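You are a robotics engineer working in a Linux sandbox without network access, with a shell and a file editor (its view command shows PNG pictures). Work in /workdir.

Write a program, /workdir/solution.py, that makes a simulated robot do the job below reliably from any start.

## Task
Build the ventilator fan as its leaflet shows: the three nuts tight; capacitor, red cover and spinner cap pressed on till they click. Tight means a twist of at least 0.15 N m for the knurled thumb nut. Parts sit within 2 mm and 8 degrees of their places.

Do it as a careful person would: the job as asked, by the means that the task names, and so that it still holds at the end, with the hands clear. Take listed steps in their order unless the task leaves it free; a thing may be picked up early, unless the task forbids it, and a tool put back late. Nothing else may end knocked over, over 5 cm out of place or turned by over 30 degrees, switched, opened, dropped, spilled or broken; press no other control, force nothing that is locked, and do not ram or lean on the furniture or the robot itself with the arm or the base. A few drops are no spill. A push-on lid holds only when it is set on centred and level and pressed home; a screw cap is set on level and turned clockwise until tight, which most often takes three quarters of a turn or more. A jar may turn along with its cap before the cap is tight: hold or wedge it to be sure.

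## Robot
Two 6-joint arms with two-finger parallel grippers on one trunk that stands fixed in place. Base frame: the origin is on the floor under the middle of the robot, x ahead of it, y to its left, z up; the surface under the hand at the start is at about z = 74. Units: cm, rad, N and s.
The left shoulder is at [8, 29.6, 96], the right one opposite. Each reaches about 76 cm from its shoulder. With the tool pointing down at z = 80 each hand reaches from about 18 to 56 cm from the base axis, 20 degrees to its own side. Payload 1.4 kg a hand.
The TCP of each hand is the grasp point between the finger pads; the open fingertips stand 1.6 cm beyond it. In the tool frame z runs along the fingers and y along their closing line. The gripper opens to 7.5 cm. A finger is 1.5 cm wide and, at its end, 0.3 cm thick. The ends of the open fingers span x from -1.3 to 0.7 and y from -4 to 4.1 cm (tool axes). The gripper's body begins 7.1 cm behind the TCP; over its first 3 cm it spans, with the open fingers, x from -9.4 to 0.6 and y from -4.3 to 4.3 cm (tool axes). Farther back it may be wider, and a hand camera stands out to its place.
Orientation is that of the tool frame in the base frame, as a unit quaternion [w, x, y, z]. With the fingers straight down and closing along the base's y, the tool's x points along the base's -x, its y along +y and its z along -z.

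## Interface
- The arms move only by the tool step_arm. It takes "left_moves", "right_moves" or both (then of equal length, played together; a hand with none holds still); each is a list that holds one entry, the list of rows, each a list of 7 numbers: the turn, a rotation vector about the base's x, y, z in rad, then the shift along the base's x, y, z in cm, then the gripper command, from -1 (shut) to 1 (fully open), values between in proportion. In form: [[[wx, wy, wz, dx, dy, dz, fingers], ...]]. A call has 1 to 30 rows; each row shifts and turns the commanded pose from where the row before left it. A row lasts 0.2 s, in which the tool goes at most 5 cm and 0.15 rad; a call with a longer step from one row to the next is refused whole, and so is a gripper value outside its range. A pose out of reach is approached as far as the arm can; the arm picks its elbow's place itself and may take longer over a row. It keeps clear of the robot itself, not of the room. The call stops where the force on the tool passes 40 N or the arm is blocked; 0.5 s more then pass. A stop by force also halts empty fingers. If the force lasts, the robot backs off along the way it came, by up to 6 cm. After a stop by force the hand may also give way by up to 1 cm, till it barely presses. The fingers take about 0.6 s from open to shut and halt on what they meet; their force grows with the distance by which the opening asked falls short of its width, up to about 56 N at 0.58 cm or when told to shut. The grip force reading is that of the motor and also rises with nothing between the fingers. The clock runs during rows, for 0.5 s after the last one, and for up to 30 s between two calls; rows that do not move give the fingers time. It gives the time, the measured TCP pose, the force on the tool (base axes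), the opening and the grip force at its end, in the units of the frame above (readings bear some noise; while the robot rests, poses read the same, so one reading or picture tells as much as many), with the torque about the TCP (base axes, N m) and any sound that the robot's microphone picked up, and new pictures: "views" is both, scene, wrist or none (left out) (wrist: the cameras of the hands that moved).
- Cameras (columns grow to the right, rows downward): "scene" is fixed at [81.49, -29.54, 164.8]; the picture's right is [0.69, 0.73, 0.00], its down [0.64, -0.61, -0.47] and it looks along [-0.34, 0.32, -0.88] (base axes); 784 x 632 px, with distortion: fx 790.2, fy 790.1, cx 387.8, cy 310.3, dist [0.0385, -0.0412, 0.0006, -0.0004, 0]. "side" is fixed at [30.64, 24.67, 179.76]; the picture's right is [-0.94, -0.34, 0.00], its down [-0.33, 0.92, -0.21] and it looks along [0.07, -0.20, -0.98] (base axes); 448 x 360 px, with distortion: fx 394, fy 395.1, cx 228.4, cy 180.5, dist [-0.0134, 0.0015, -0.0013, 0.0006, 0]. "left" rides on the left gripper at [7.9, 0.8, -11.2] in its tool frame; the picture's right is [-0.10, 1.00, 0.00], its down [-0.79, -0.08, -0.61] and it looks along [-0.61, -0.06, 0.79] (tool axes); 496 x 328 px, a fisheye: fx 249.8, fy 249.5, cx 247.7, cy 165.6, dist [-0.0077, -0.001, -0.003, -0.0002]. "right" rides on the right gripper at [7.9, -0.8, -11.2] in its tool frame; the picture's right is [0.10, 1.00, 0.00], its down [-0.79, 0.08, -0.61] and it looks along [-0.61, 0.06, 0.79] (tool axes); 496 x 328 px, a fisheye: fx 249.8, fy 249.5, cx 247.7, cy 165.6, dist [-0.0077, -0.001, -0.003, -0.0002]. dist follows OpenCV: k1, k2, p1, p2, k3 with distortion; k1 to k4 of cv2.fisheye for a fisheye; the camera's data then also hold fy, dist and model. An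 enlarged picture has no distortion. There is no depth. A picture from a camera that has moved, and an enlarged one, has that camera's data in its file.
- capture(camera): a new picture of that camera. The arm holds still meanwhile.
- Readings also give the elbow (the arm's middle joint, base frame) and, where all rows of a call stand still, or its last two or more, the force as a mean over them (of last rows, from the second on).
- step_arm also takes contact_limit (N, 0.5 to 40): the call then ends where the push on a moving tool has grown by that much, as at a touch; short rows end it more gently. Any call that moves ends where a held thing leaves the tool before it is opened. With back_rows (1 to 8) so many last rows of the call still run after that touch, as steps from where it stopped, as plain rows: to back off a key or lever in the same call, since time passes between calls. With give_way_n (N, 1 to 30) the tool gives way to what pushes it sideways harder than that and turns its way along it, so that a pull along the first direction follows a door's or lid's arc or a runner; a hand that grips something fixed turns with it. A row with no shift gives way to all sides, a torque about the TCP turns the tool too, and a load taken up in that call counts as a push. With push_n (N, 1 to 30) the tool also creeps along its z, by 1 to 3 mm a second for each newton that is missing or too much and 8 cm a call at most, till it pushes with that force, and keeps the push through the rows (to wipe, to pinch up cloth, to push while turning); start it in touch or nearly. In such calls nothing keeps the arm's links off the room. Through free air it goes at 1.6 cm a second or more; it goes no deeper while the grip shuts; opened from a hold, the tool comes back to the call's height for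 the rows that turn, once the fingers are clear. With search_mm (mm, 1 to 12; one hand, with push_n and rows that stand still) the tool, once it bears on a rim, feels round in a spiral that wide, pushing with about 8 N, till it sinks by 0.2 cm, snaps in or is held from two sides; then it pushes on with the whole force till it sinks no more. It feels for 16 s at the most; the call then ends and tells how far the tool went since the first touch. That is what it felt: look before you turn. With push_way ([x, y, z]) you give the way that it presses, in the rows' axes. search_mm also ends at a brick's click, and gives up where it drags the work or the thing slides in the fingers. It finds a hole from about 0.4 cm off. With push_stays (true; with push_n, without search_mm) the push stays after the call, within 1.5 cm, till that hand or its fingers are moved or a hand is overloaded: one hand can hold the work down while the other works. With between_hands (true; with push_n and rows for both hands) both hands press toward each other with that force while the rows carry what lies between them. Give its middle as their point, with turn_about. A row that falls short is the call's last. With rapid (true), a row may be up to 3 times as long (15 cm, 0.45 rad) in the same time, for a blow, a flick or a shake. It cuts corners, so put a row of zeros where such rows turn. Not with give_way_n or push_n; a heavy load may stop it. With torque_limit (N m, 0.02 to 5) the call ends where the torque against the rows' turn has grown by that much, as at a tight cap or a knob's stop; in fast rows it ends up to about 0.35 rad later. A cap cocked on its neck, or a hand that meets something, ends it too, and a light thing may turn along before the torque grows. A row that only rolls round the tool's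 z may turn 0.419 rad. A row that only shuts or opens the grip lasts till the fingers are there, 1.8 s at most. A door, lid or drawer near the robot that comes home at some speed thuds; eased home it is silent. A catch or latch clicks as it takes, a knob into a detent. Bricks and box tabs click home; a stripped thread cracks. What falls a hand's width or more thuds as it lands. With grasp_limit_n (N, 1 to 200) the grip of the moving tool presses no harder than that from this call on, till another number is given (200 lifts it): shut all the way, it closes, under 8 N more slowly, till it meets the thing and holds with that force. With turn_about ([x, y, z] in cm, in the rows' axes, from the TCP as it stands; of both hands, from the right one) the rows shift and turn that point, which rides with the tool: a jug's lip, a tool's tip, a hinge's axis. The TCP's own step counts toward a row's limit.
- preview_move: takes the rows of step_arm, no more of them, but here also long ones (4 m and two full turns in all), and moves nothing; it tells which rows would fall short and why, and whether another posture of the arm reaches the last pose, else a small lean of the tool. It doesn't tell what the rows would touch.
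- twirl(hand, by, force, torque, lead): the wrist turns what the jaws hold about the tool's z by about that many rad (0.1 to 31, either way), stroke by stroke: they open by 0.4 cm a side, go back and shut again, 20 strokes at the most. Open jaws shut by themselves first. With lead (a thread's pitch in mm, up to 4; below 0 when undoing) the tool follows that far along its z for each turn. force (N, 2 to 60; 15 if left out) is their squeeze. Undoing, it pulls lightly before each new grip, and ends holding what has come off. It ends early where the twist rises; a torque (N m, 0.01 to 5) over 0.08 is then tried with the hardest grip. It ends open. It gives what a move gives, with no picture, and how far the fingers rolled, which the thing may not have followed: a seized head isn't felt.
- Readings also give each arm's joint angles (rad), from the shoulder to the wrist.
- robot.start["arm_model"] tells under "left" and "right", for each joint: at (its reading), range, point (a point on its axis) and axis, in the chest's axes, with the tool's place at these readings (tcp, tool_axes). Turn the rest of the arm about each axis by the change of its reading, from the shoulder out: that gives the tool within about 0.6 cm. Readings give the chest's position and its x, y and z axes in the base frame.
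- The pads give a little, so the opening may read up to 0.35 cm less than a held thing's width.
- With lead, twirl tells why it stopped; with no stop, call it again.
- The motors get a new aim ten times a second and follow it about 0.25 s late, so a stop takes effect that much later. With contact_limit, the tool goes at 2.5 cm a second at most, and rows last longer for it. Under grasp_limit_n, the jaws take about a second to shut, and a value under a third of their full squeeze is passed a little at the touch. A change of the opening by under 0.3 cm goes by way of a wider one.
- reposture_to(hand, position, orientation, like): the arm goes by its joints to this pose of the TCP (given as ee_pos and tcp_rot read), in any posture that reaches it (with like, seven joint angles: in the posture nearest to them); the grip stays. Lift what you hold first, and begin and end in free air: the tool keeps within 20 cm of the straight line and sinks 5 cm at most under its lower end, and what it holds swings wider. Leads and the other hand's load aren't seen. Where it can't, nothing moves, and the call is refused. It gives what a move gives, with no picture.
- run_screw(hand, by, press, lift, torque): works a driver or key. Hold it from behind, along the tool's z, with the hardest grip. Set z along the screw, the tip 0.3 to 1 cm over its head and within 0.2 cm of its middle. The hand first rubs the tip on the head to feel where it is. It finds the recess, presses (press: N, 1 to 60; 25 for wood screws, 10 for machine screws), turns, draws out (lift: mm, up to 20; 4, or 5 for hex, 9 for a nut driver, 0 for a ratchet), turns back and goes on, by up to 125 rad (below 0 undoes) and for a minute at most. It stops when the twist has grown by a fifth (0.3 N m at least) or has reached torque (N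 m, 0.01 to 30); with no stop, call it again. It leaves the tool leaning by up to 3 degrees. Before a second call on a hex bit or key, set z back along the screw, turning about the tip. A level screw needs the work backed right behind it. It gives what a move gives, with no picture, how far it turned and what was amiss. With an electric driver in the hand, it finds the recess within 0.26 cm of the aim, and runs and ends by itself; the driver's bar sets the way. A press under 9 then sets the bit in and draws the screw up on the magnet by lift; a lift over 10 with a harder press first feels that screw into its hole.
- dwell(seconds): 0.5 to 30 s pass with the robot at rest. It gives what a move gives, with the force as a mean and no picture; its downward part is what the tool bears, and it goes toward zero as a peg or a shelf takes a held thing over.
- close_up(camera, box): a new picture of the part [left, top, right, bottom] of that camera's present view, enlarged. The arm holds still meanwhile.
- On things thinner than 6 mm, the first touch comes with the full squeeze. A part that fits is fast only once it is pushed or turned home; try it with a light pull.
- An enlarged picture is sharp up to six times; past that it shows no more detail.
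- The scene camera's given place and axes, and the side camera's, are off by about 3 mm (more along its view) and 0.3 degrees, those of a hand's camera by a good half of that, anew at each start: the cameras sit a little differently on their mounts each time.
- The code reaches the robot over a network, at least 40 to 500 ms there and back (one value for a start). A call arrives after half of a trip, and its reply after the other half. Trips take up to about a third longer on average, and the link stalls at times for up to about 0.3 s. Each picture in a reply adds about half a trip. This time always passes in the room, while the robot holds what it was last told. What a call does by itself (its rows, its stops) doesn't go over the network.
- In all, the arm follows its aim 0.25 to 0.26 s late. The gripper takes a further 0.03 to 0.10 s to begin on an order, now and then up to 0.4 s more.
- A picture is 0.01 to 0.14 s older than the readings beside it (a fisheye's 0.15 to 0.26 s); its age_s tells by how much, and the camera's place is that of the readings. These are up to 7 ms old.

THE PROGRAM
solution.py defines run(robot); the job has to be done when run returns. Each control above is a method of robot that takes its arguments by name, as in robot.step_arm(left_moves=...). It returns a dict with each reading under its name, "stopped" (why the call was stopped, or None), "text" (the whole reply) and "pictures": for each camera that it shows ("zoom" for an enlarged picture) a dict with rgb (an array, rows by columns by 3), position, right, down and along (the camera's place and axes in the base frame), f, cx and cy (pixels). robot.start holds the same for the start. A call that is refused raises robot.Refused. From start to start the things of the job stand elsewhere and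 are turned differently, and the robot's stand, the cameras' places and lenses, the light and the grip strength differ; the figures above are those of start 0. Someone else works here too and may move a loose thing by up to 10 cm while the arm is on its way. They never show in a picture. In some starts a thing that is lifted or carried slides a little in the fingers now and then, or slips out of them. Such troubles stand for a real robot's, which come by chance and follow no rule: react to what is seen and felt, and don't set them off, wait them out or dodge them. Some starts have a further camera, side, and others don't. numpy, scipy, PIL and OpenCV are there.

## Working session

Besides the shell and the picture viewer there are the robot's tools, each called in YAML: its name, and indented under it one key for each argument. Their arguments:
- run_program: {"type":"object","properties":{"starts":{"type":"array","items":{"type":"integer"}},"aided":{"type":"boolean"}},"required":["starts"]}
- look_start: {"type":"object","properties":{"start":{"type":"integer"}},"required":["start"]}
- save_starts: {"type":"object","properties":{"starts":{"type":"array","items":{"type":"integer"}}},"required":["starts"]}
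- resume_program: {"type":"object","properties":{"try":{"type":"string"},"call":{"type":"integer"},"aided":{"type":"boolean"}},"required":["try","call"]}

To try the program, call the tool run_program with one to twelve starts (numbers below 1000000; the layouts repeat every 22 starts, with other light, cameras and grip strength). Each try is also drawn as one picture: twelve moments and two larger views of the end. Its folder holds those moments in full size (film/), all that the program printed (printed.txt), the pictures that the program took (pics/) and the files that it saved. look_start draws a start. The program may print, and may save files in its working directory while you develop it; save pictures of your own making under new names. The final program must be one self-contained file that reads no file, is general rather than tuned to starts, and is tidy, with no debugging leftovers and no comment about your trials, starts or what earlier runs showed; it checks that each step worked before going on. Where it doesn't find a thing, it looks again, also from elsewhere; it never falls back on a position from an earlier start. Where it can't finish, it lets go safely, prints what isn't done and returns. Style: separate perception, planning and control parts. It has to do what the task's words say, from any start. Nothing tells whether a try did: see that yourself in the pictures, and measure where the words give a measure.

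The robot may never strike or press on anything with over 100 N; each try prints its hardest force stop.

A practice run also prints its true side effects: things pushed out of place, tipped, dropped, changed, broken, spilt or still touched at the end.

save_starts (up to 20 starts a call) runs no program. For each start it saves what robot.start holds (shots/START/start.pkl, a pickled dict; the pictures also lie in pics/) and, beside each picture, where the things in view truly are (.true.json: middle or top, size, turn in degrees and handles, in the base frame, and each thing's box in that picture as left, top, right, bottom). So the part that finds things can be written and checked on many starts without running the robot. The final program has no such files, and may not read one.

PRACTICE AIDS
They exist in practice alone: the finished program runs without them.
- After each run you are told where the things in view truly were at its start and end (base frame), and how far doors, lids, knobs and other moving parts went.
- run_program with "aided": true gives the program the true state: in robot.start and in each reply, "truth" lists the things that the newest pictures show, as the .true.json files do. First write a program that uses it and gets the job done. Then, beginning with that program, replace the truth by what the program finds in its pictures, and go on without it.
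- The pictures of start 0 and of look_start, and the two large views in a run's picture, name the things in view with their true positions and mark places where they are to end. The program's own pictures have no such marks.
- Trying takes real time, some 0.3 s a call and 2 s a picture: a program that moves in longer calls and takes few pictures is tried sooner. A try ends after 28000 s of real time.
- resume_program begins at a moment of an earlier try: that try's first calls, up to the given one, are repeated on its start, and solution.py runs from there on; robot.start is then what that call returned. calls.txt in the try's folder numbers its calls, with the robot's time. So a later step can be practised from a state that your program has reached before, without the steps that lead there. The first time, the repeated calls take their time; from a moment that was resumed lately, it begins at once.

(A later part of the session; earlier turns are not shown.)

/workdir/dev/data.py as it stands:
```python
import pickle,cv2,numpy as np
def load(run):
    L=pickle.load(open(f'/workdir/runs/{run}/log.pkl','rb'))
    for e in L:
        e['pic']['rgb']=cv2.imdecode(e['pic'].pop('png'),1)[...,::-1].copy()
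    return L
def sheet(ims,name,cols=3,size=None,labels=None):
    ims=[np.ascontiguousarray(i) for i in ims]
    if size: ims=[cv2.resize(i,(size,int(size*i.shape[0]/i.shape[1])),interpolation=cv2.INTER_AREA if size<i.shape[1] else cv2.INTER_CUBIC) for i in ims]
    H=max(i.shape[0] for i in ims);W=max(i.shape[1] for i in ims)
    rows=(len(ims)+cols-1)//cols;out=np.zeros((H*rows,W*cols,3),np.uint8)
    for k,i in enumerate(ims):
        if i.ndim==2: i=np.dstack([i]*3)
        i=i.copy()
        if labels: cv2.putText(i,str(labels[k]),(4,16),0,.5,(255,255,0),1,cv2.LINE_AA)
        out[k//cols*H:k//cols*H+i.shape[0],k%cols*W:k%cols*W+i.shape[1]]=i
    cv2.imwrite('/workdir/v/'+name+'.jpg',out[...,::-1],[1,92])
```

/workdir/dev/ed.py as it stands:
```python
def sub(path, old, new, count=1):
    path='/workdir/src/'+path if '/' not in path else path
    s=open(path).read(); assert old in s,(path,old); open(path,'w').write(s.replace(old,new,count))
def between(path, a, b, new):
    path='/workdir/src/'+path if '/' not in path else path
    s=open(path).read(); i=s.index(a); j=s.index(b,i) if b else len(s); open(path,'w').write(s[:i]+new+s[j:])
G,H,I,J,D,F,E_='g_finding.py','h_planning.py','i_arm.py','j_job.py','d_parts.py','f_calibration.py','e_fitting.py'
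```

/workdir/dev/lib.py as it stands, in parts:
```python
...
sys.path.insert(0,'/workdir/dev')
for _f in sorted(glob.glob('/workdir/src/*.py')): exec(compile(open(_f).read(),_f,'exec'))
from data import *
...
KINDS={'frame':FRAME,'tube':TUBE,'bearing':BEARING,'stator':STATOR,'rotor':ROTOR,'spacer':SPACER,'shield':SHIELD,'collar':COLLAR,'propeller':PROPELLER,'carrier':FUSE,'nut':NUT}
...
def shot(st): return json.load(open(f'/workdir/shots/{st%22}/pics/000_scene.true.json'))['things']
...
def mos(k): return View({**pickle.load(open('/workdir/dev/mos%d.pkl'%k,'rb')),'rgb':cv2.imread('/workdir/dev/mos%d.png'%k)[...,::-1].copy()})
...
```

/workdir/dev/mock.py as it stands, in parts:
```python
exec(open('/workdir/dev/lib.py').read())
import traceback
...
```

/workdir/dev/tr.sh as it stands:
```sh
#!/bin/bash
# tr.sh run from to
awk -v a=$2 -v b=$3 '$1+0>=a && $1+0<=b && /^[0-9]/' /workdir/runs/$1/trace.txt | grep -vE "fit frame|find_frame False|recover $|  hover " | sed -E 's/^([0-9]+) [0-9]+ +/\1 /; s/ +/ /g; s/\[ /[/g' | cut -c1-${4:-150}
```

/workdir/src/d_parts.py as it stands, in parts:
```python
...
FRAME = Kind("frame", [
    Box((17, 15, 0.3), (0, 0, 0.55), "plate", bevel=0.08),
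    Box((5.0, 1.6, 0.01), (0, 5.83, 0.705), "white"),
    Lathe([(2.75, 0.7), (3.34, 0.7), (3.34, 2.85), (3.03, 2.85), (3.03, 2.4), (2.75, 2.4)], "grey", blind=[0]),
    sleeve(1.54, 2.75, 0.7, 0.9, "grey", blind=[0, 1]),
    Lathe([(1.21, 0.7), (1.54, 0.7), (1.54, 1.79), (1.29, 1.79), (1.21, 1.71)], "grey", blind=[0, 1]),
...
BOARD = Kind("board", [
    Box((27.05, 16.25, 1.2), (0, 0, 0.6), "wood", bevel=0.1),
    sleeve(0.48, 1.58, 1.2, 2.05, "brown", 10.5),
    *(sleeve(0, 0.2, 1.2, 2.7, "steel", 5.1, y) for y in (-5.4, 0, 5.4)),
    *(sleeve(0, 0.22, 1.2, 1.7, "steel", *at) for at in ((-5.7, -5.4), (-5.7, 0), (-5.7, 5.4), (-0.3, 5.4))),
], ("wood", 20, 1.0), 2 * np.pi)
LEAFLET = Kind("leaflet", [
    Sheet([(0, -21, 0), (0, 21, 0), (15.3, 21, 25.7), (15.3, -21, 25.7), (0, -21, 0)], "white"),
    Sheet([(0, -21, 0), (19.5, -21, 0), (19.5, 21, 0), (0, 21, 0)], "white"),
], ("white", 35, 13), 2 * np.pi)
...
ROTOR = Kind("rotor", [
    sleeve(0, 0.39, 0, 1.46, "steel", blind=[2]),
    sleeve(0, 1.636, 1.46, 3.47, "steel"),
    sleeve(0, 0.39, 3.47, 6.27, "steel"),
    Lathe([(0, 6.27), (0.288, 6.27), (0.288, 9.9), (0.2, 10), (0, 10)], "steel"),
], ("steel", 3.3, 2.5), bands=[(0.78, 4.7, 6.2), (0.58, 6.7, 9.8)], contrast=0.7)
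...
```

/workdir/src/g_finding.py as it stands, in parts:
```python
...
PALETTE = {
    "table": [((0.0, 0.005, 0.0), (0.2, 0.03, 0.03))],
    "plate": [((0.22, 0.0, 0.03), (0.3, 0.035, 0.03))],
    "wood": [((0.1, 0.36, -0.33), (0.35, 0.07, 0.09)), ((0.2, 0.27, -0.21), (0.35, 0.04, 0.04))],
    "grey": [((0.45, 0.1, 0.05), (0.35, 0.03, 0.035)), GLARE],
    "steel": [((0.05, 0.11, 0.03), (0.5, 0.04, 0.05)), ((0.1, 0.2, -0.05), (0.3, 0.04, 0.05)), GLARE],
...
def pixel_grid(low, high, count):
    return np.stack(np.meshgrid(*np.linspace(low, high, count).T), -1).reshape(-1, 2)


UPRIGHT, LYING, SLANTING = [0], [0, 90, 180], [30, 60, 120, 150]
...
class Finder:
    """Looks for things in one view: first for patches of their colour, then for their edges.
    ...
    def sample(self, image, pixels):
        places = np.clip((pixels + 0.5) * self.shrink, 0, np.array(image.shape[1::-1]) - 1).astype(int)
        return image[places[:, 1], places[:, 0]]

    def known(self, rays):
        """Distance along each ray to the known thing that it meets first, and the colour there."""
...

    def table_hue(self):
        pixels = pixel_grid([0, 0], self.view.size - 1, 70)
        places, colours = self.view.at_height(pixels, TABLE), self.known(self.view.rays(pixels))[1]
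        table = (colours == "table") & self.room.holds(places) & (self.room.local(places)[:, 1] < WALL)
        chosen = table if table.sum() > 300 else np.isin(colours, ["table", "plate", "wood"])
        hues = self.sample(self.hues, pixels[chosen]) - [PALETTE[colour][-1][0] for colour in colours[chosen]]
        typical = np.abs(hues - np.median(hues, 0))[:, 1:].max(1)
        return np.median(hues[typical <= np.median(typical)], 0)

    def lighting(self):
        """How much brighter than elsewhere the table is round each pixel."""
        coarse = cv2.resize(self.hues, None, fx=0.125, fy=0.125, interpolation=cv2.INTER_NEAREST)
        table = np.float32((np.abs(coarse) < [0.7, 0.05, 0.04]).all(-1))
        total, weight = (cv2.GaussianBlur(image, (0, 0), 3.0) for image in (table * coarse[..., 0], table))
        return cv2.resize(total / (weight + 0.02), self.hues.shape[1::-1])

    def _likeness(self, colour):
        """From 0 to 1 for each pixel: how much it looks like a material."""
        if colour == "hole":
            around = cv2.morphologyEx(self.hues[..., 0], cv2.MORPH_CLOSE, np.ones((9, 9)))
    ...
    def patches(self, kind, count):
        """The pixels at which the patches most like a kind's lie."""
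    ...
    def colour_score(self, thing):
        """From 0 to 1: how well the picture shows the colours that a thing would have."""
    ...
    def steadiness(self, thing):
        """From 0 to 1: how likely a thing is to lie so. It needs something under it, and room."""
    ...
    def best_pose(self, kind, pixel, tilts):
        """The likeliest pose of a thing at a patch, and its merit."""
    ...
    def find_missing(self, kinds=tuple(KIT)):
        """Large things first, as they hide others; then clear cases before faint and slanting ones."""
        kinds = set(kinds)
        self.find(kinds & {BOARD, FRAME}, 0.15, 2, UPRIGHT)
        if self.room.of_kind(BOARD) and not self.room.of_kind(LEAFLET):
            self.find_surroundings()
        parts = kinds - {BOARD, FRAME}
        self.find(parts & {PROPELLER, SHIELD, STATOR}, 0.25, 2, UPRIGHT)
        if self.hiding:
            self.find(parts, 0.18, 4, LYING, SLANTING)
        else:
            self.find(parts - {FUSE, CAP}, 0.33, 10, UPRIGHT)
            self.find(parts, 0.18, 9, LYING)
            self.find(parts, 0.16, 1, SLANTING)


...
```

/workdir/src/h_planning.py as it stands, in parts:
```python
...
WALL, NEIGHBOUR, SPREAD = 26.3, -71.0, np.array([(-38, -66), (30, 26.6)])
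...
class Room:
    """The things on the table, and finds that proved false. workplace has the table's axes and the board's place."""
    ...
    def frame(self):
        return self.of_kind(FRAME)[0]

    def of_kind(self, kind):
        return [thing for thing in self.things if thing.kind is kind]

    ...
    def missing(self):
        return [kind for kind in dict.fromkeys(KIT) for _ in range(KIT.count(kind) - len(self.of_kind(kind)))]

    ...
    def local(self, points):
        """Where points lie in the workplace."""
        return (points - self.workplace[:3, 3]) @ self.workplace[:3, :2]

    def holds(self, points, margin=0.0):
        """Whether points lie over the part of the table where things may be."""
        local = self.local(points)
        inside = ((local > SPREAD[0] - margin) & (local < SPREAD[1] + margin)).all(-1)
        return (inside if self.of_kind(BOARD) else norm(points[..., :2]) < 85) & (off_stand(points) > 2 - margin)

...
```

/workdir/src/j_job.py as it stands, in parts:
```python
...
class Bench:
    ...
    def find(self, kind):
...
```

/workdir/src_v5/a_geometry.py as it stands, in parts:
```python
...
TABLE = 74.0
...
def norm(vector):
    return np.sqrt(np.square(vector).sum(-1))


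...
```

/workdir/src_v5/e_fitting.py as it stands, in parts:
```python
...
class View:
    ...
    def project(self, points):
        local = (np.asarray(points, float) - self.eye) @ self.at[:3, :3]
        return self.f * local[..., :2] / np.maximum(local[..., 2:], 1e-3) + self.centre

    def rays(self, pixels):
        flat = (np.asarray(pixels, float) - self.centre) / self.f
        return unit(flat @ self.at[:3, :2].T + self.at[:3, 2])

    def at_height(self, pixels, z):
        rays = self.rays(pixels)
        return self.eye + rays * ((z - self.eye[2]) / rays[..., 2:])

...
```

View /workdir/v/m.jpg

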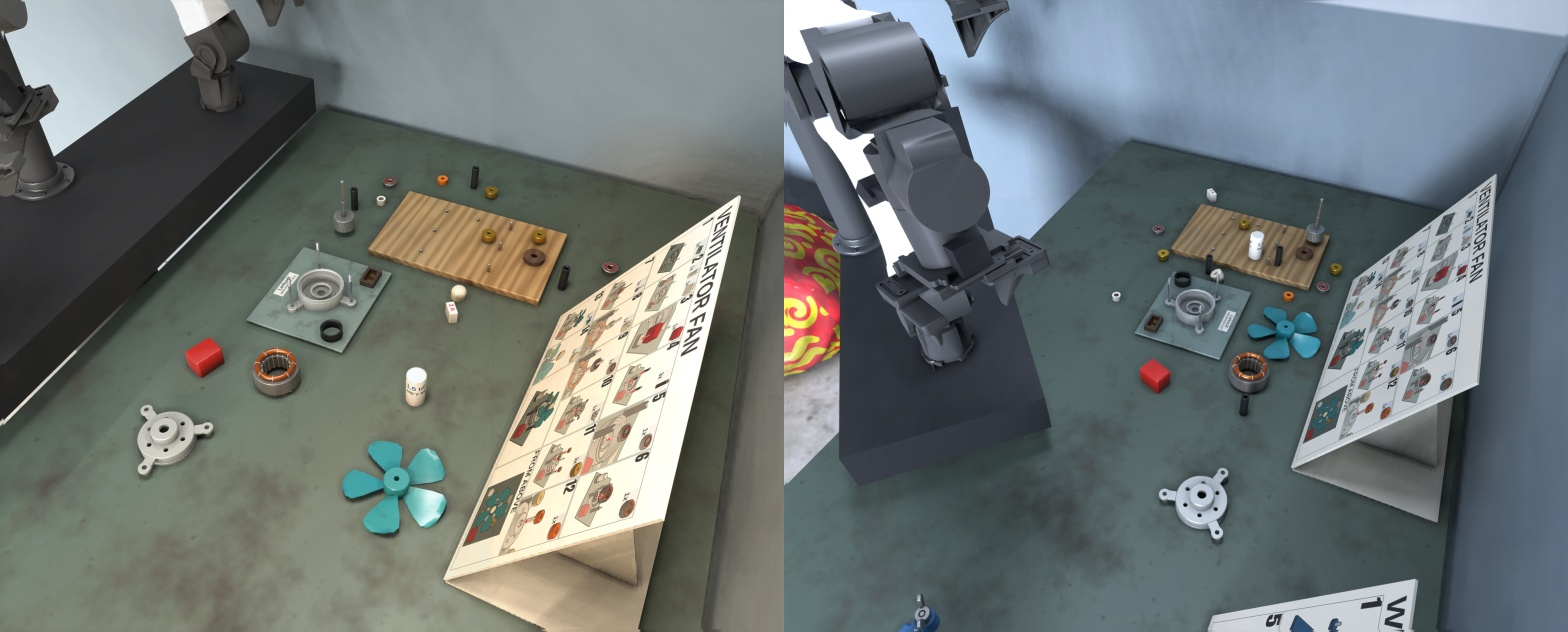

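```bash
cd /workdir && export OPENBLAS_NUM_THREADS=1 && sed -n 1,125p src/h_planning.py; dev/tr.sh 018_start284 0 60 200 | head -20
```

```text
# ======================================================================================
# Planning: the room, and clearances in it
# ======================================================================================

# In the table's axes, from the board: the wall, the next workplace, and the corners of the part with things on it.
WALL, NEIGHBOUR, SPREAD = 26.3, -71.0, np.array([(-38, -66), (30, 26.6)])


def off_stand(points):
    """How far points lie ahead of the robot's stand or beside it."""
    return np.maximum(points[..., 0] - 18.5, np.abs(points[..., 1]) - 43)


class Room:
    """The things on the table, and finds that proved false. workplace has the table's axes and the board's place."""

    def __init__(self):
        self.things, self.ruled_out = [], []
        self.workplace, self.last_missed = upright(52, 14, TABLE), None

    @property
    def frame(self):
        return self.of_kind(FRAME)[0]

    def of_kind(self, kind):
        return [thing for thing in self.things if thing.kind is kind]

    def loose(self, kind=None):
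        fixed = [part for thing in self.things for part in thing.fitted]
        return [thing for thing in self.without(*fixed)
                if thing.kind not in (BOARD, LEAFLET, FRAME) and kind in (None, thing.kind)]

    def missing(self):
        return [kind for kind in dict.fromkeys(KIT) for _ in range(KIT.count(kind) - len(self.of_kind(kind)))]

    def without(self, *things):
        return [thing for thing in self.things if thing not in things]

    def cleared_of(self, *things):
        """The room as it would be without some things."""
        room = copy.copy(self)
        room.things = self.without(*things)
        return room

    def around(self, thing):
        """The things that stand in the same column as a thing."""
        return [other for other in self.without(thing) if norm((other.middle - thing.middle)[:2]) < 1]

    def is_ruled_out(self, thing):
        return any(other.kind is thing.kind and norm(other.middle - thing.middle) < 2 for other in self.ruled_out)

    def local(self, points):
        """Where points lie in the workplace."""
        return (points - self.workplace[:3, 3]) @ self.workplace[:3, :2]

    def holds(self, points, margin=0.0):
        """Whether points lie over the part of the table where things may be."""
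        local = self.local(points)
        inside = ((local > SPREAD[0] - margin) & (local < SPREAD[1] + margin)).all(-1)
        return (inside if self.of_kind(BOARD) else norm(points[..., :2]) < 85) & (off_stand(points) > 2 - margin)

    def search_points(self):
        """Points that cover the workplace, beginning where a thing was last missed or else beside the leaflet."""
        points = carry(self.workplace, [(x, y, 0) for x in (-23, -4, 15) for y in (-55, -36, -17, 1, 18)])
        first = carry(self.workplace, (20, -4, 0)) if self.last_missed is None else self.last_missed
        return sorted(points[self.holds(points, 5)], key=lambda point: norm(point - first))

    def support(self, place):
        """The height of the table, the board, the frame's plate or its fuse holder under a place."""
        for kind, slab in ((BOARD, BOARD.solids[0]), (FRAME, HOLDER_BLOCK), (FRAME, FRAME.solids[0])):
            for thing in self.of_kind(kind):
                if (np.abs(carry(inverse(thing.at), [*place[:2], TABLE]) - slab.middle) < slab.half)[:2].all():
                    return TABLE + slab.middle[2] + slab.half[2]
        return TABLE

    def levels(self, place, within):
        return {self.support(place + within * shift) for shift in pixel_grid([-1, -1], [1, 1], 3) @ [EX, EY]}

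    def bounds_clearance(self, points):
        """How far some points stay from the workplace's sides, and from the table and the robot's stand."""
        across, height = self.local(points)[:, 1], points[:, 2] - TABLE
        return (min(WALL - across.max(), across.min() - NEIGHBOUR),
                min(height.min(), np.maximum(off_stand(points), height - 14).min()))


def clearance(body, corners, things):
    """How far a body with these corners stays from some things; exact up to about 2 cm."""
    low, high = corners.min(0) - 2, corners.max(0) + 2
    least, clouds = 2.0, []
    for thing in things:
        size = thing.kind.radius + thing.kind.height / 2
        if (thing.middle + size > low).all() and (thing.middle - size < high).all():
            cloud = carry(thing.at, thing.kind.cloud)
            clouds.append(cloud[((cloud > low) & (cloud < high)).all(1)])
            if thing.kind.radius > 2.5:
                least = min(least, thing.distance(corners).min())
    if clouds and len(points := np.vstack(clouds)):
        least = min(least, body.distance(points).min())
    return least


def hand_clearance(room, tool, opening, things):
    """The hand's least distances from the things, from the wall and from the table."""
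    hand = Body(finger_solids(round(10 * opening)) + PALM + CAMERA_MOUNT, tool)
    corners = hand.outline()
    return clearance(hand, corners, things), *room.bounds_clearance(corners)


def load_clearance(room, kind, at, things):
    corners = carry(at, kind.outline)
    return min(clearance(Body(kind.solids, at), corners, things), *room.bounds_clearance(corners))


def footprint_distance(thing, points):
    planes = ConvexHull(thing.outline()[:, :2]).equations
    return (points[:, :2] @ planes[:, :2].T + planes[:, 2]).max(1)


def backed_off(tool, distance):
    return shifted(tool, -distance * tool[:3, 2])


def awkwardness(arm, tools):
    """A cost for how near its limits an arm comes at some poses; None if one is out of reach."""
    worst = 0.0
0 survey
12 fit leaflet s0.55 sh0.94 d [-4.56 -6.29 -0. ] [0. -0. -1.2] chi7
12 room board[52.8 26.5 74. ] leaflet[69.2 -3.8 74. ] propeller[59.7 -17.2 74. ] shield[31.9 -22.7 74. ] stator[39.3 -9.2 74. ] cover[29.1 -10.6 73.9] tube[68.6 23.3 74. ] collar[42.9 40.8 74. ] tube[
12 sweep [frame]
15 search L [67. 2. 74.] 12 [frame] -> []
17 search L [67. 20. 74.] 12 [frame] -> []
20 search L [48. 2. 74.] 12 [frame] -> [frame[37.5 6.4 74. ]]
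20 calibrate L
28 calibrate R
37 sweep [board,frame,capacitor,fuse carrier,red cover,tube,tube,tube,bearing,stator,rotor,nylon spacer,bearing,end shield,nut,nut,nut,collar,propeller,spinner cap]
37 reconsider cap[55.3 15.3 74. ]
41 fit spinner cap s0.68 sh1.00 d [0.13 -0.05 -0.2 ] [-0. -0.1 -0. ] chi0
41 search L [55.31 15.27 75.01] 5.11 [spinner cap] -> [cap[55.3 14.8 74. ]]
43 search L [67. 2. 74.] 12 [board,frame,capacitor,fuse carrier,red cover,tube,tube,tube,bearing,stator,rotor,nylon spacer,bearing,end shield,nut,nut,nut,collar,propeller,spinner cap] -> []
45 search L [67. 20. 74.] 12 [board,frame,capacitor,fuse carrier,red cover,tube,tube,tube,bearing,stator,rotor,nylon spacer,bearing,end shield,nut,nut,nut,collar,propeller,spinner cap] -> []
47 search L [48. 2. 74.] 12 [board,frame,capacitor,fuse carrier,red cover,tube,tube,tube,bearing,stator,rotor,nylon spacer,bearing,end shield,nut,nut,nut,collar,propeller,spinner cap] -> []
49 search L [48. 20. 74.] 12 [board,frame,capacitor,fuse carrier,red cover,tube,tube,tube,bearing,stator,rotor,nylon spacer,bearing,end shield,nut,nut,nut,collar,propeller,spinner cap] -> []
53 fit rotor s0.23 sh0.38 d [2.6 0.44 0.17] [0.1 -0.1 0.5] chi15
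53 search R [67. -17. 74.] 12 [board,frame,capacitor,fuse carrier,red cover,tube,tube,tube,bearing,stator,rotor,nylon spacer,bearing,end shield,nut,nut,nut,collar,propeller,spinner cap] -> [rotor[68.6
53 reconsider rotor[68.6 -23.6 74. ]
```

```bash
cd /workdir && export OPENBLAS_NUM_THREADS=1 && cat > /tmp/t1.py <<'E'
exec(open('/workdir/dev/lib.py').read())
for k in (284,285,0):
    v=mos(k);room=Room();F=Finder(v,room)
    print(k,shot(k)[0]['centre'],v.project(np.array(shot(k)[0]['centre'])))
    for kind in (BOARD,FRAME):
        for p in F.patches(kind,6):
            t,m=F.best_pose(kind,p,UPRIGHT)
            print(kind.name,p,m,t and t.middle, t and (F.colour_score(t),F.steadiness(t)))
E
python /tmp/t1.py
```

```text
284 [37.3, 5.8, 77.3] [856.64 772.77]
board [1300.83  685.66] 0.44110075712941427 [52.76 26.5  75.31] (0.8754161, 1.0)
frame [ 435.45 1196.37] 0.04651746478736908 [ 31.82 -22.64  77.35] (0.46432114, 1.0)
frame [1291.49 1497.57] 0.036925740523680334 [ 72.07 -20.26  77.35] (0.41107565, 1.0)
frame [1735.36  784.2 ] 0.0412630412407861 [80.36 22.9  77.34] (0.4115152, 1.0)
frame [863.47 768.35] 0.2794737887600664 [37.26  6.69 77.35] (0.5743105, 1.0)
frame [1418.31 1243.93] 0.037650380806030934 [72.37 -9.55 77.35] (0.41225213, 1.0)
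frame [1117.11 1037.85] 0.017483338217425922 [55.66 -2.28 77.35] (0.35027367, 1.0)
285 [44.9, -25.6, 77.3] [1110.45  823.06]
board [1255.02  675.55] 0.2611665222891919 [ 63.14 -11.04  75.29] (0.7845022, 1.0)
frame [1118.95 1351.89] 0.06298577764323915 [ 31.82 -58.56  77.35] (0.637716, 1.0)
frame [1235.42 1701.32] 0.034773928272981196 [ 30.16 -75.52  77.35] (0.586958, 1.0)
frame [1106.    821.29] 0.37089350846913943 [ 45.27 -24.68  77.38] (0.84157646, 1.0)
frame [1429.54 1222.48] 0.04215902422676059 [ 51.02 -56.14  77.35] (0.470031, 1.0)
frame [678.93 549.52] 0.027513308467724987 [25.21 13.85 77.35] (0.50350064, 1.0)
frame [1507.19 1015.41] 0.04988632297838001 [ 58.72 -49.31  77.34] (0.44054806, 1.0)
0 [48.7, 5.4, 77.3] [1108.07  814.46]
board [1482.81  650.08] 0.4449712632669344 [52.23 26.02 75.29] (0.9169686, 1.0)
frame [ 792.81 1246.13] 0.08121198682352285 [ 53.82 -18.59  77.35] (0.62652737, 1.0)
frame [1106.65  810.25] 0.4045622598584659 [48.36  5.83 77.33] (0.83104783, 1.0)
frame [1699.45  200.01] 0.028816783990821965 [42.51 55.51 77.35] (0.46034244, 1.0)
frame [1193.83 1594.84] 0.05043404170620432 [ 76.35 -15.2   77.35] (0.57702357, 1.0)
frame [1403.05 1368.18] 0.04575461589230346 [75.73 -4.54 77.35] (0.45305803, 1.0)
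frame [1926.11 1002.04] 0.04481193257315773 [80.66 24.89 77.35] (0.44929513, 1.0)
```

```bash
cd /workdir && export OPENBLAS_NUM_THREADS=1 && python - <<'E'
exec(open('dev/ed.py').read())
sub(G,"self.find(kinds & {BOARD, FRAME}, 0.15, 2, UPRIGHT)","self.find(kinds & {BOARD, FRAME}, 0.15, 7, UPRIGHT)",1)
E
python dev/tfind.py 284 > /tmp/a.txt & python dev/tfind.py 285; wait; cat /tmp/a.txt; python - <<'E'
import json
for k in (20,21):
  for t in json.load(open(f'/workdir/shots/{k}/pics/000_scene.true.json'))['things']: print(k,t['name'],t['centre'],t['tilt'])
E
sed -n 1,198p src/d_parts.py
```

```text
285 16s missing [] cap 0.37? T90[ 53. -18.]
284 18s missing ['rotor'] cap 0.39?[55. 15.]
20 ventilator frame [37.3, 5.8, 77.3] 0
20 long distance tube [32.2, 26.7, 76.0] 0
20 long distance tube [68.4, 22.5, 76.0] 0
20 long distance tube [48.2, 40.6, 76.0] 0
20 red-sealed bearing [74.0, 29.2, 74.4] 0
20 red-sealed bearing [34.7, 35.2, 74.4] 0
20 small wound stator [39.3, -10.0, 75.9] 0
20 cage rotor [33.5, 20.5, 79.0] 0
20 nylon spacer [35.6, 29.9, 74.5] 0
20 three-eared end shield [31.0, -23.1, 75.4] 0
20 shaft collar [42.8, 39.7, 74.4] 0
20 fan propeller [59.7, -18.1, 75.1] 0
20 porcelain fuse carrier [55.7, 10.1, 75.0] 0
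20 knurled thumb nut [62.5, 30.0, 75.9] 0
20 knurled thumb nut [51.7, 39.3, 74.7] 0
20 knurled thumb nut [55.3, 27.0, 75.9] 0
21 ventilator frame [44.9, -25.6, 77.3] 0
21 long distance tube [51.5, -16.4, 76.0] 0
21 long distance tube [63.8, -20.1, 77.2] 0
21 long distance tube [43.4, -47.2, 76.0] 0
21 red-sealed bearing [47.2, -1.2, 74.4] 0
21 red-sealed bearing [68.8, -28.0, 74.4] 0
21 small wound stator [46.9, -41.9, 75.9] 0
21 cage rotor [73.3, -16.8, 80.2] 0
21 nylon spacer [33.5, -16.9, 74.5] 0
21 three-eared end shield [30.9, -57.8, 75.4] 0
21 shaft collar [61.9, -27.8, 74.4] 0
21 fan propeller [56.6, -35.8, 75.1] 0
21 porcelain fuse carrier [61.8, 5.4, 75.0] 0
21 knurled thumb nut [63.1, -7.5, 75.9] 0
21 knurled thumb nut [73.5, -24.8, 74.7] 0
21 knurled thumb nut [45.1, -9.5, 74.7] 0
# ======================================================================================
# Models: the fan's parts. Each has its origin in the middle of its underside
# ======================================================================================

STUDS = [4.8 * np.array([np.cos(a), np.sin(a)]) for a in np.radians([-90, 30, 150])]
CLIP, HOLDER, ROTOR_FOOT = (-6.2, -4.8), (5.8, -5.2), 1.13


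def sleeve(bore, radius, low, high, colour, x=0.0, y=0.0, chamfer=0.0, **options):
    profile = [(bore, low), (radius, low), (radius, high), (bore, high)]
    if chamfer:
        profile[2:] = [(radius, high), (bore + chamfer, high), (bore, high - chamfer)]
    return Lathe(profile, colour, x, y, **options)


def ears(low, high, bore, colour):
    solids = []
    for x, y in STUDS:
        solids.append(sleeve(bore, 0.75, low, high, colour, x, y))
        solids.append(Box((1.2, 1.1, high - low), (0.8 * x, 0.8 * y, (low + high) / 2), colour,
                          np.arctan2(y, x), weight=0))
    return solids


class Kind:
    """What all things of one sort share.

    patch is what catches the eye: its colour, its width and the height of its middle. period is the turn
    about z after which they look the same (0 for any turn). bands are the places for the fingers: the
    width there, and from which height to which. contrast is under 1 where its edges show faintly.
    """

    def __init__(self, name, solids, patch, period=0.0, bands=(), two_ended=False, contrast=1.0):
        self.name, self.solids, self.patch, self.contrast = name, solids, patch, contrast
        self.period, self.bands, self.two_ended = period, bands, two_ended
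        self.outline = Body(solids).outline()
        self.height, self.radius = self.outline[:, 2].max(), norm(self.outline[:, :2]).max()
        self.middle = EZ * self.height / 2
        self.cloud = np.vstack([solid.cloud() for solid in solids])


HOLDER_BLOCK = Box((3.18, 2.2, 0.97), (*HOLDER, 1.185), "brown", bevel=0.03)
FRAME = Kind("frame", [
    Box((17, 15, 0.3), (0, 0, 0.55), "plate", bevel=0.08),
    Box((5.0, 1.6, 0.01), (0, 5.83, 0.705), "white"),
    Lathe([(2.75, 0.7), (3.34, 0.7), (3.34, 2.85), (3.03, 2.85), (3.03, 2.4), (2.75, 2.4)], "grey", blind=[0]),
    sleeve(1.54, 2.75, 0.7, 0.9, "grey", blind=[0, 1]),
    Lathe([(1.21, 0.7), (1.54, 0.7), (1.54, 1.79), (1.29, 1.79), (1.21, 1.71)], "grey", blind=[0, 1]),
    sleeve(0.58, 1.21, 0.7, 1.2, "grey", blind=[0, 1]),
    sleeve(1.28, 1.53, 0.7, 2.1, "black", *CLIP, chamfer=0.13),
    HOLDER_BLOCK,
    Box((2.48, 1.3, 0.01), (*HOLDER, 1.675), "brown"),
    *ears(0.7, 1.4, 0.0, "grey"),
    *(Lathe([(0, 1.4), (0.22, 1.4), (0.22, 6.55), (0.1, 6.7), (0, 6.7)], "steel", *stud) for stud in STUDS),
    sleeve(0, 0.5, 0, 0.4, "grey", weight=0),
], ("grey", 6.7, 1.8), 2 * np.pi, [(6.7, 1.3, 2.85)])
BOARD = Kind("board", [
    Box((27.05, 16.25, 1.2), (0, 0, 0.6), "wood", bevel=0.1),
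    sleeve(0.48, 1.58, 1.2, 2.05, "brown", 10.5),
    *(sleeve(0, 0.2, 1.2, 2.7, "steel", 5.1, y) for y in (-5.4, 0, 5.4)),
    *(sleeve(0, 0.22, 1.2, 1.7, "steel", *at) for at in ((-5.7, -5.4), (-5.7, 0), (-5.7, 5.4), (-0.3, 5.4))),
], ("wood", 20, 1.0), 2 * np.pi)
LEAFLET = Kind("leaflet", [
    Sheet([(0, -21, 0), (0, 21, 0), (15.3, 21, 25.7), (15.3, -21, 25.7), (0, -21, 0)], "white"),
    Sheet([(0, -21, 0), (19.5, -21, 0), (19.5, 21, 0), (0, 21, 0)], "white"),
], ("white", 35, 13), 2 * np.pi)
CAPACITOR = Kind("capacitor", [
    Lathe([(0, 0), (1.26, 0), (1.26, 2.1), (1.26, 3.9), (1.26, 4.83), (1.12, 5.0), (0, 5.0)],
          ["white", "blank", "print", "white", "white", "white", "white"], blind=[2, 3]),
], ("white", 3.2, 2.5), bands=[(2.5, 2.2, 4.8)])
FUSE = Kind("fuse carrier", [
    Box((2.4, 1.2, 2.0), (0, 0, 1.0), "blank", bevel=0.1),
    Box((1.7, 0.8, 0.1), (0, 0, 1.95), "print", weight=0),
], ("white", 2.2, 1.0), np.pi, [((2.4, 1.2), 0.85, 2.0)])
COVER = Kind("red cover", [
    Box((3.9, 2.9, 3.1), (0, 0, 1.55), "red", bevel=0.25),
], ("red", 4.0, 1.55), np.pi, [((3.9, 2.9), 1.0, 2.9)])
TUBE = Kind("tube", [
    sleeve(0.27, 0.6, 0, 4.0, "black", chamfer=0.08),
], ("black", 2.0, 2.0), bands=[(1.2, 1.5, 4.0)], two_ended=True)
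BEARING = Kind("bearing", [
    Lathe([(0.42, 0), (0.6, 0), (0.95, 0), (1.2, 0), (1.2, 0.75), (1.15, 0.8), (0.95, 0.8), (0.6, 0.8), (0.47, 0.8),
           (0.42, 0.75)], ["steel", "red", "steel", "steel", "steel", "steel", "red", "steel", "steel", "steel"]),
], ("red", 2.2, 0.7), bands=[(2.4, 0.3, 0.8)], two_ended=True)
STATOR = Kind("stator", [
    sleeve(1.75, 3.0, 0.78, 3.02, "steel"),
    Lathe([(1.9, 3.05), (2.6, 3.05), (2.61, 3.44), (2.5, 3.7), (2.25, 3.8), (2.0, 3.7), (1.89, 3.44)], "copper",
          smooth=range(7), blind=[0, 1]),
    sleeve(1.9, 2.6, 0, 0.75, "copper", weight=0),
], ("copper", 6.0, 3.2), bands=[(6.0, 1.6, 3.0)], two_ended=True)
ROTOR = Kind("rotor", [
    sleeve(0, 0.39, 0, 1.46, "steel", blind=[2]),
    sleeve(0, 1.636, 1.46, 3.47, "steel"),
    sleeve(0, 0.39, 3.47, 6.27, "steel"),
    Lathe([(0, 6.27), (0.288, 6.27), (0.288, 9.9), (0.2, 10), (0, 10)], "steel"),
], ("steel", 3.3, 2.5), bands=[(0.78, 4.7, 6.2), (0.58, 6.7, 9.8)], contrast=0.7)
SPACER = Kind("nylon spacer", [
    sleeve(0.42, 0.75, 0, 1.0, "white", chamfer=0.06),
], ("white", 1.5, 0.5), bands=[(1.5, 0.25, 1.0)], two_ended=True)
SHIELD = Kind("end shield", [
    sleeve(1.2, 3.35, 0, 1.57, "grey", blind=[0, 3]),
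    sleeve(0.57, 1.58, 1.57, 2.75, "grey", blind=[0]),
    *ears(1.25, 1.6, 0.28, "grey"),
], ("grey", 6.7, 1.3), 2 * np.pi / 3, [(3.16, 1.8, 2.75)])
NUT = Kind("nut", [
    Lathe([(0.26, 0), (0.7, 0), (0.7, 0.48), (1.063, 0.48), (1.063, 1.4), (0.29, 1.4), (0.26, 1.37)], "brass"),
], ("brass", 2.2, 0.9), bands=[(2.16, 0.48, 1.4)])
COLLAR = Kind("collar", [
    sleeve(0.315, 0.9, 0, 0.9, "orange", chamfer=0.05),
], ("orange", 1.8, 0.5), bands=[(1.8, 0.2, 0.9)], two_ended=True)
BLADE = [(1.3, -0.58, 0.25), (3.73, -1.73, 0.25), (4.95, -2.12, 0.25), (5.83, -1.6, 0.25), (6.2, 0, 0.7),
         (5.83, 1.6, 1.15), (4.95, 2.12, 1.15), (3.73, 1.73, 1.15), (1.3, 0.58, 1.15)]
PROPELLER = Kind("propeller", [
    Lathe([(0.31, 0), (1.49, 0), (1.49, 2.12), (1.41, 2.2), (0.31, 2.2)], "teal"),
    *(Sheet(carry(upright(0, 0, 0, k * 2 * np.pi / 5), BLADE), "teal") for k in range(5)),
], ("teal", 11.0, 0.9), 2 * np.pi / 5, [(3.0, 1.35, 2.2)])
CAP = Kind("spinner cap", [
    Lathe([(0.3, 0.08), (0.38, 0), (1.1, 0), (1.1, 1.18), (0.92, 1.58), (0.42, 2.02), (0, 2.02), (0, 0.7), (0.3, 0.7)],
          "white", smooth=[0, 3, 4, 5], blind=[8]),
], ("white", 2.2, 0.9), bands=[(2.2, 0.25, 1.18)])


class Thing(Body):
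    """One thing in the room.

    error is how far off its place may be, and rival another pose that would have looked the same.
    fitted are the parts that it bears; misses counts the failed tries to take it.
    """

    def __init__(self, kind, at, error=0.6):
        super().__init__(kind.solids, at)
        self.kind, self.error, self.fitted = kind, error, []
        self.rival, self.doubtful, self.misses = None, False, 0

    @property
    def middle(self):
        return carry(self.at, self.kind.middle)

    @property
    def tilt(self):
        return angle_between(self.at[:3, 2], EZ)

    def outline(self):
        return carry(self.at, self.kind.outline)

    def end_for_end(self):
        """The pose in which the thing would lie the other way round."""
        across = EY if abs(self.at[2, 1]) > 0.7 else EX
        return self.at @ turned(np.eye(4), np.pi * across, self.kind.middle)

    def change_to(self, kind):
        """Makes it a thing of another kind, about the same middle."""
        self.at = self.at @ pose(None, self.kind.middle - kind.middle)
        self.kind, self.solids = kind, kind.solids

    def move_to(self, at):
        for part in self.fitted:
            part.at = at @ inverse(self.at) @ part.at
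        self.at = at


class Step:
    """A part's place on the frame.

    gates are its heights where it meets what guides it in. leans are those that the hand may have, short is
    how far over its seat the fingers may leave it, and rim the opening at which they can press on its top.
    """

    def __init__(self, kind, place, gates, rim, period=0.0, leans=(0.0,), short=0.0, on_shaft=False, clicks=False):
        self.kind, self.place, self.gates = kind, pose(None, place), [gate - place[2] for gate in gates]
        self.rim, self.period, self.leans, self.short = rim, period, leans, short
        self.on_shaft, self.clicks = on_shaft, clicks
        self.fitter, self.done = None, False


def leaflet():
    foot, shoulder, tip = ROTOR_FOOT, ROTOR_FOOT + 6.27, ROTOR_FOOT + 10
    return [
        Step(CAPACITOR, (*CLIP, 0.8), [2.1], 0.6, clicks=True),
        Step(FUSE, (*HOLDER, 1.1), [1.67], 0.2, np.pi),
        Step(COVER, (*HOLDER, 0.7), [3.1, 1.67], 1.0, np.pi, clicks=True),
        *(Step(TUBE, (*stud, 1.4), [6.7], 0.7, short=0.5) for stud in STUDS),
        Step(BEARING, (0, 0, 1.2), [1.79], 1.5, short=0.5),
        Step(STATOR, (0, 0, 1.62), [2.85, 2.07], 4.3),
        Step(ROTOR, (0, 0, foot), [3.98, 3.2, 2.0], 0.1, leans=degrees(-35, 55)),
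        Step(SPACER, (0, 0, foot + 3.47), [tip, shoulder], 1.0, short=1.0, on_shaft=True),
        Step(BEARING, (0, 0, foot + 4.47), [tip, shoulder], 1.5, short=0.5, on_shaft=True),
        Step(SHIELD, (0, 0, 4.17), [tip - 1.4, 5.45], 2.0, 2 * np.pi / 3, on_shaft=True),
        *(Step(NUT, (*stud, 5.77), [6.7], 1.2) for stud in STUDS),
        Step(COLLAR, (0, 0, shoulder), [tip], 1.0, short=0.5, on_shaft=True),
        Step(PROPELLER, (0, 0, shoulder + 0.9), [tip], 1.6, on_shaft=True),
        Step(CAP, (0, 0, shoulder + 3.1), [tip], 0.9, on_shaft=True, clicks=True),
    ]


KIT = [BOARD, FRAME] + [step.kind for step in leaflet()]
```

```bash
cd /workdir && export OPENBLAS_NUM_THREADS=1 && cat > /tmp/t1.py <<'E'
exec(open('/workdir/dev/lib.py').read())
k=284
v=mos(k);room=Room();F=Finder(v,room);F.find_missing()
t=[t for t in shot(k) if 'rotor' in t['name']][0]
px=v.project(np.array(t['centre'])-[0,0,2.5]);print(px)
for p in F.patches(ROTOR,40):
    print(p,end=' ')
    if norm(p-px)<50:
        t,m=F.best_pose(ROTOR,p,UPRIGHT)
        print(m,t and t.middle, t and (F.colour_score(t),F.steadiness(t)))
    print()
c=(px*F.shrink).astype(int);print(F.hues[c[1]-12:c[1]+12:3,c[0]-12:c[0]+12:3].reshape(-1,3)[20:44])
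x,y=px.astype(int);cv2.imwrite('v/m.jpg',cv2.resize(v.rgb[y-150:y+100,x-150:x+150,::-1],None,fx=2,fy=2))
E
python /tmp/t1.py
```

```text
[919.78 604.91]
[ 596.81 1588.43] 
[ 596.81 1697.74] 
[1807.05  487.5 ] 
[ 503.12 1604.05] 
[ 128.33 1307.34] 
[ 682.7  1455.69] 
[924.75 589.  ] 0.10865463092193382 [33.59 21.45 79.  ] (0.22297986, 1.0)

[1135.57  682.7 ] 
[ 713.93 1315.15] 
[1002.83  752.97] 
[1065.29  628.04] 
[1276.11 1377.61] 
[1010.64 1572.81] 
[ 425.04 1549.39] 
[1057.49 1525.97] 
[1198.03  557.77] 
[[ 0.24  0.04  0.11]
 [ 0.18  0.04  0.11]
 [ 0.16  0.03  0.1 ]
 [ 0.22  0.03  0.11]
 [-0.02 -0.06  0.04]
 [ 0.16 -0.01  0.04]
 [ 0.17  0.02  0.07]
 [ 0.72  0.03  0.13]
 [ 0.47  0.04  0.11]
 [ 0.33  0.03  0.11]
 [ 0.39  0.04  0.1 ]
 [ 0.43  0.03  0.09]
 [-0.02 -0.07  0.03]
 [ 0.07 -0.01  0.04]
 [ 0.12  0.01  0.05]
 [ 0.18  0.02  0.05]
 [ 0.2   0.03  0.06]
 [ 0.24  0.04  0.04]
 [ 0.07  0.03  0.06]
 [-0.    0.02  0.04]
 [-0.01 -0.08  0.02]
 [ 0.03 -0.03  0.03]
 [ 0.1   0.02  0.06]
 [ 0.18  0.03  0.06]]
```

View /workdir/v/m.jpg

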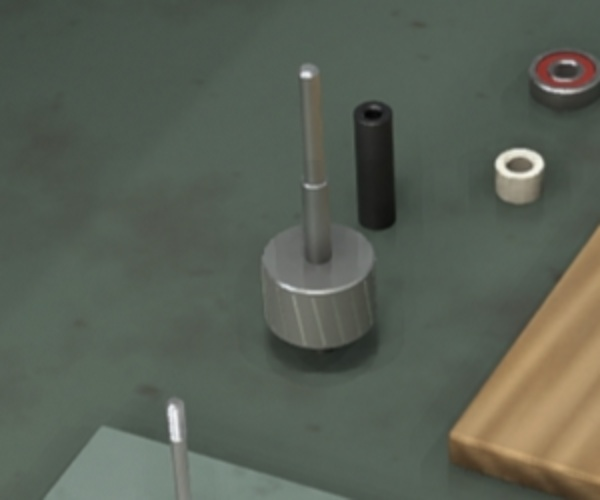

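```bash
cd /workdir && export OPENBLAS_NUM_THREADS=1 && cp -r src src_v6 && python - <<'E'
exec(open('dev/ed.py').read())
between(G,"    def table_hue(self):","    def lighting(self):",'''    def table_hue(self):
        """The table's hue at each pixel. Over the whole scene the light's colour changes evenly."""
        pixels = pixel_grid([0, 0], self.view.size - 1, 70)
        places, colours = self.view.at_height(pixels, TABLE), self.known(self.view.rays(pixels))[1]
        table = (colours == "table") & self.room.holds(places) & (self.room.local(places)[:, 1] < WALL)
        chosen = table if table.sum() > 300 else np.isin(colours, ["table", "plate", "wood"])
        hues = self.sample(self.hues, pixels[chosen]) - [PALETTE[colour][-1][0] for colour in colours[chosen]]
        terms = np.column_stack([np.ones(len(hues)), pixels[chosen] / self.view.size - 0.5])
        trend = np.vstack([np.median(hues, 0), np.zeros((2, 3))])
        for _ in range(1 if self.hiding else 8):
            misfit = np.abs(hues - terms @ trend)[:, 1:].max(1)
            typical = misfit <= np.median(misfit)
            trend[0] += np.median((hues - terms @ trend)[typical], 0)
            if not self.hiding:
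                trend[:, 1:] = np.linalg.lstsq(terms[typical], hues[typical, 1:])[0]
        corners = np.array([[[1, x, y] for x in (-0.5, 0.5)] for y in (-0.5, 0.5)]) @ trend
        return np.linspace(*np.linspace(*corners.swapaxes(0, 1), self.hues.shape[1], axis=1), len(self.hues))

''')
E
sed -n '/def table_hue/,/def lighting/p' src/g_finding.py | tail -6; cat > /tmp/t2.py <<'E'
exec(open('/workdir/dev/lib.py').read())
for k in [284,285,0,1,3,15,17,279,281,282,220,221,222,223,164,165]:
    v=mos(k);room=Room();F=Finder(v,room)
    small = cv2.resize(v.rgb, None, fx=F.shrink, fy=F.shrink, interpolation=cv2.INTER_AREA)
    F.hues = cv2.transform(np.log(small + np.float32(12)), np.array([[1 / 3] * 3, [1, -1, 0], [0, -1, 1]]))
    h=F.table_hue();print(k,h.shape==F.hues.shape,h[0,-1]-h[0,0],h[-1,0]-h[0,0])
E
python /tmp/t2.py
```

```text
            if not self.hiding:
                trend[:, 1:] = np.linalg.lstsq(terms[typical], hues[typical, 1:])[0]
        corners = np.array([[[1, x, y] for x in (-0.5, 0.5)] for y in (-0.5, 0.5)]) @ trend
        return np.linspace(*np.linspace(*corners.swapaxes(0, 1), self.hues.shape[1], axis=1), len(self.hues))

    def lighting(self):
284 True [ 0.    0.16 -0.11] [ 0.    0.17 -0.07]
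285 True [0.   0.01 0.01] [0.   0.06 0.01]
0 True [ 0.    0.01 -0.01] [0.   0.08 0.02]
1 True [0.   0.03 0.01] [0.   0.04 0.01]
3 True [0.   0.01 0.01] [0.   0.04 0.04]
15 True [ 0.    0.   -0.02] [0.   0.05 0.01]
17 True [0.   0.   0.02] [0.   0.04 0.01]
279 True [ 0.   -0.07  0.11] [ 0.   -0.    0.07]
281 True [ 0.    0.01 -0.  ] [0.   0.06 0.02]
282 True [ 0.    0.03 -0.02] [0.   0.04 0.  ]
220 True [0. 0. 0.] [0.   0.05 0.02]
221 True [ 0.    0.04 -0.03] [0.   0.05 0.03]
222 True [ 0.    0.   -0.02] [0.   0.05 0.03]
223 True [ 0.    0.02 -0.  ] [ 0.    0.04 -0.01]
164 True [ 0.    0.02 -0.03] [0.   0.06 0.01]
165 True [0.   0.03 0.02] [0.   0.06 0.01]
```

```bash
cd /workdir && export OPENBLAS_NUM_THREADS=1 && cat > /tmp/t3.py <<'E'
import sys
src=open('/workdir/dev/lib.py').read().replace('/workdir/src/','/workdir/%s/'%sys.argv[1]);exec(src)
_bp=Finder.best_pose
def bp(s,*a):
    t,m=_bp(s,*a)
    if t is not None: t.merit=m
    return t,m
Finder.best_pose=bp
for k in [284,285,279,281,282,220,221,222,223,224,225,230,231,232,233,234,239,164,165,166,167,168,169,171,172,173]:
    v=mos(k);room=Room();Finder(v,room).find_missing();T=shot(k);bad=[]
    if not room.of_kind(FRAME): print(k,'no frame');continue
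    off=(room.frame.middle-T[0]['centre'])*[1,1,0]
    for th in room.things:
        c=[t for t in T if KINDS.get(t['name'].split()[-1]) is th.kind]
        if c and min(norm(th.middle-t['centre']-off) for t in c)>1.5: bad.append(th.kind.name)
    M=[t.merit for t in room.things if t.kind is not LEAFLET]
    print(k,'sum %.2f'%sum(M),'rotor %.2f'%sum(t.merit for t in room.of_kind(ROTOR)),'frame %.2f'%room.frame.merit,'miss',[m.name for m in room.missing()],'bad',bad,flush=True)
E
python /tmp/t3.py src > /tmp/n.txt 2>&1 & python /tmp/t3.py src_v6 > /tmp/o.txt 2>&1; wait; paste -d'|' /tmp/o.txt /tmp/n.txt | column -t -s'|'
```

```text
bash: column: command not found
```

```bash
paste -d'|' /tmp/o.txt /tmp/n.txt | sed "s/miss \[\]//g;s/bad \[\]//g"
```

```text
284 sum 8.20 rotor 0.00 frame 0.28 miss ['rotor'] |284 sum 9.04 rotor 0.42 frame 0.44  
285 sum 9.09 rotor 0.32 frame 0.37  |285 sum 9.06 rotor 0.35 frame 0.38  
279 sum 9.16 rotor 0.44 frame 0.39  bad ['fuse carrier']|279 sum 9.42 rotor 0.46 frame 0.40  
281 sum 7.91 rotor 0.28 frame 0.39 miss ['bearing', 'nut'] |281 sum 7.84 rotor 0.32 frame 0.40 miss ['bearing', 'nut'] 
282 sum 9.11 rotor 0.44 frame 0.43 miss ['tube'] |282 sum 9.23 rotor 0.50 frame 0.44  
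220 sum 9.49 rotor 0.39 frame 0.42  |220 sum 9.49 rotor 0.46 frame 0.43  
221 sum 8.32 rotor 0.40 frame 0.43 miss ['bearing'] |221 sum 8.48 rotor 0.47 frame 0.44 miss ['bearing'] 
222 sum 9.39 rotor 0.42 frame 0.41  |222 sum 9.38 rotor 0.47 frame 0.41  
223 sum 9.47 rotor 0.42 frame 0.44  |223 sum 9.44 rotor 0.45 frame 0.44  
224 sum 10.19 rotor 0.42 frame 0.43  |224 sum 10.23 rotor 0.48 frame 0.44  
225 sum 7.35 rotor 0.38 frame 0.33  bad ['nylon spacer', 'fuse carrier']|225 sum 7.31 rotor 0.42 frame 0.33  bad ['nylon spacer', 'fuse carrier']
230 sum 9.36 rotor 0.51 frame 0.38  |230 sum 9.42 rotor 0.54 frame 0.39  
231 sum 9.31 rotor 0.31 frame 0.45  |231 sum 9.32 rotor 0.39 frame 0.45  
232 sum 7.07 rotor 0.24 frame 0.35 miss ['nut', 'collar'] |232 sum 7.46 rotor 0.41 frame 0.37 miss ['nut', 'collar'] 
233 sum 7.79 rotor 0.43 frame 0.42 miss ['nut', 'spinner cap'] |233 sum 7.65 rotor 0.49 frame 0.42 miss ['capacitor', 'nut', 'spinner cap'] 
234 sum 7.73 rotor 0.34 frame 0.41 miss ['bearing'] |234 sum 7.72 rotor 0.38 frame 0.42 miss ['bearing'] 
239 sum 9.45 rotor 0.39 frame 0.40  |239 sum 9.52 rotor 0.42 frame 0.41  
164 sum 9.94 rotor 0.54 frame 0.43  |164 sum 9.95 rotor 0.55 frame 0.44  
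165 sum 9.83 rotor 0.38 frame 0.43  |165 sum 9.69 rotor 0.43 frame 0.44  
166 sum 9.27 rotor 0.33 frame 0.39  |166 sum 9.34 rotor 0.40 frame 0.40  
167 sum 8.67 rotor 0.20 frame 0.38  |167 sum 8.93 rotor 0.27 frame 0.40  
168 sum 9.06 rotor 0.43 frame 0.42  |168 sum 8.91 rotor 0.51 frame 0.44 miss ['tube'] 
169 sum 8.44 rotor 0.31 frame 0.38  |
171 sum 8.81 rotor 0.37 frame 0.44  bad ['bearing']|
172 sum 9.00 rotor 0.38 frame 0.40  |
173 sum 8.23 rotor 0.37 frame 0.41 miss ['nut'] |
```

```bash
tail -5 /tmp/n.txt; ps aux | grep t3.py | head; free -g
```

```text
164 sum 9.95 rotor 0.55 frame 0.44 miss [] bad []
165 sum 9.69 rotor 0.43 frame 0.44 miss [] bad []
166 sum 9.34 rotor 0.40 frame 0.40 miss [] bad []
167 sum 8.93 rotor 0.27 frame 0.40 miss [] bad []
168 sum 8.91 rotor 0.51 frame 0.44 miss ['tube'] bad []
agent    12899  0.0  0.0   4320  2648 ?        S    07:02   0:00 grep t3.py
               total        used        free      shared  buff/cache   available
Mem:               3           0           3           0           0           3
Swap:              0           0           0
```

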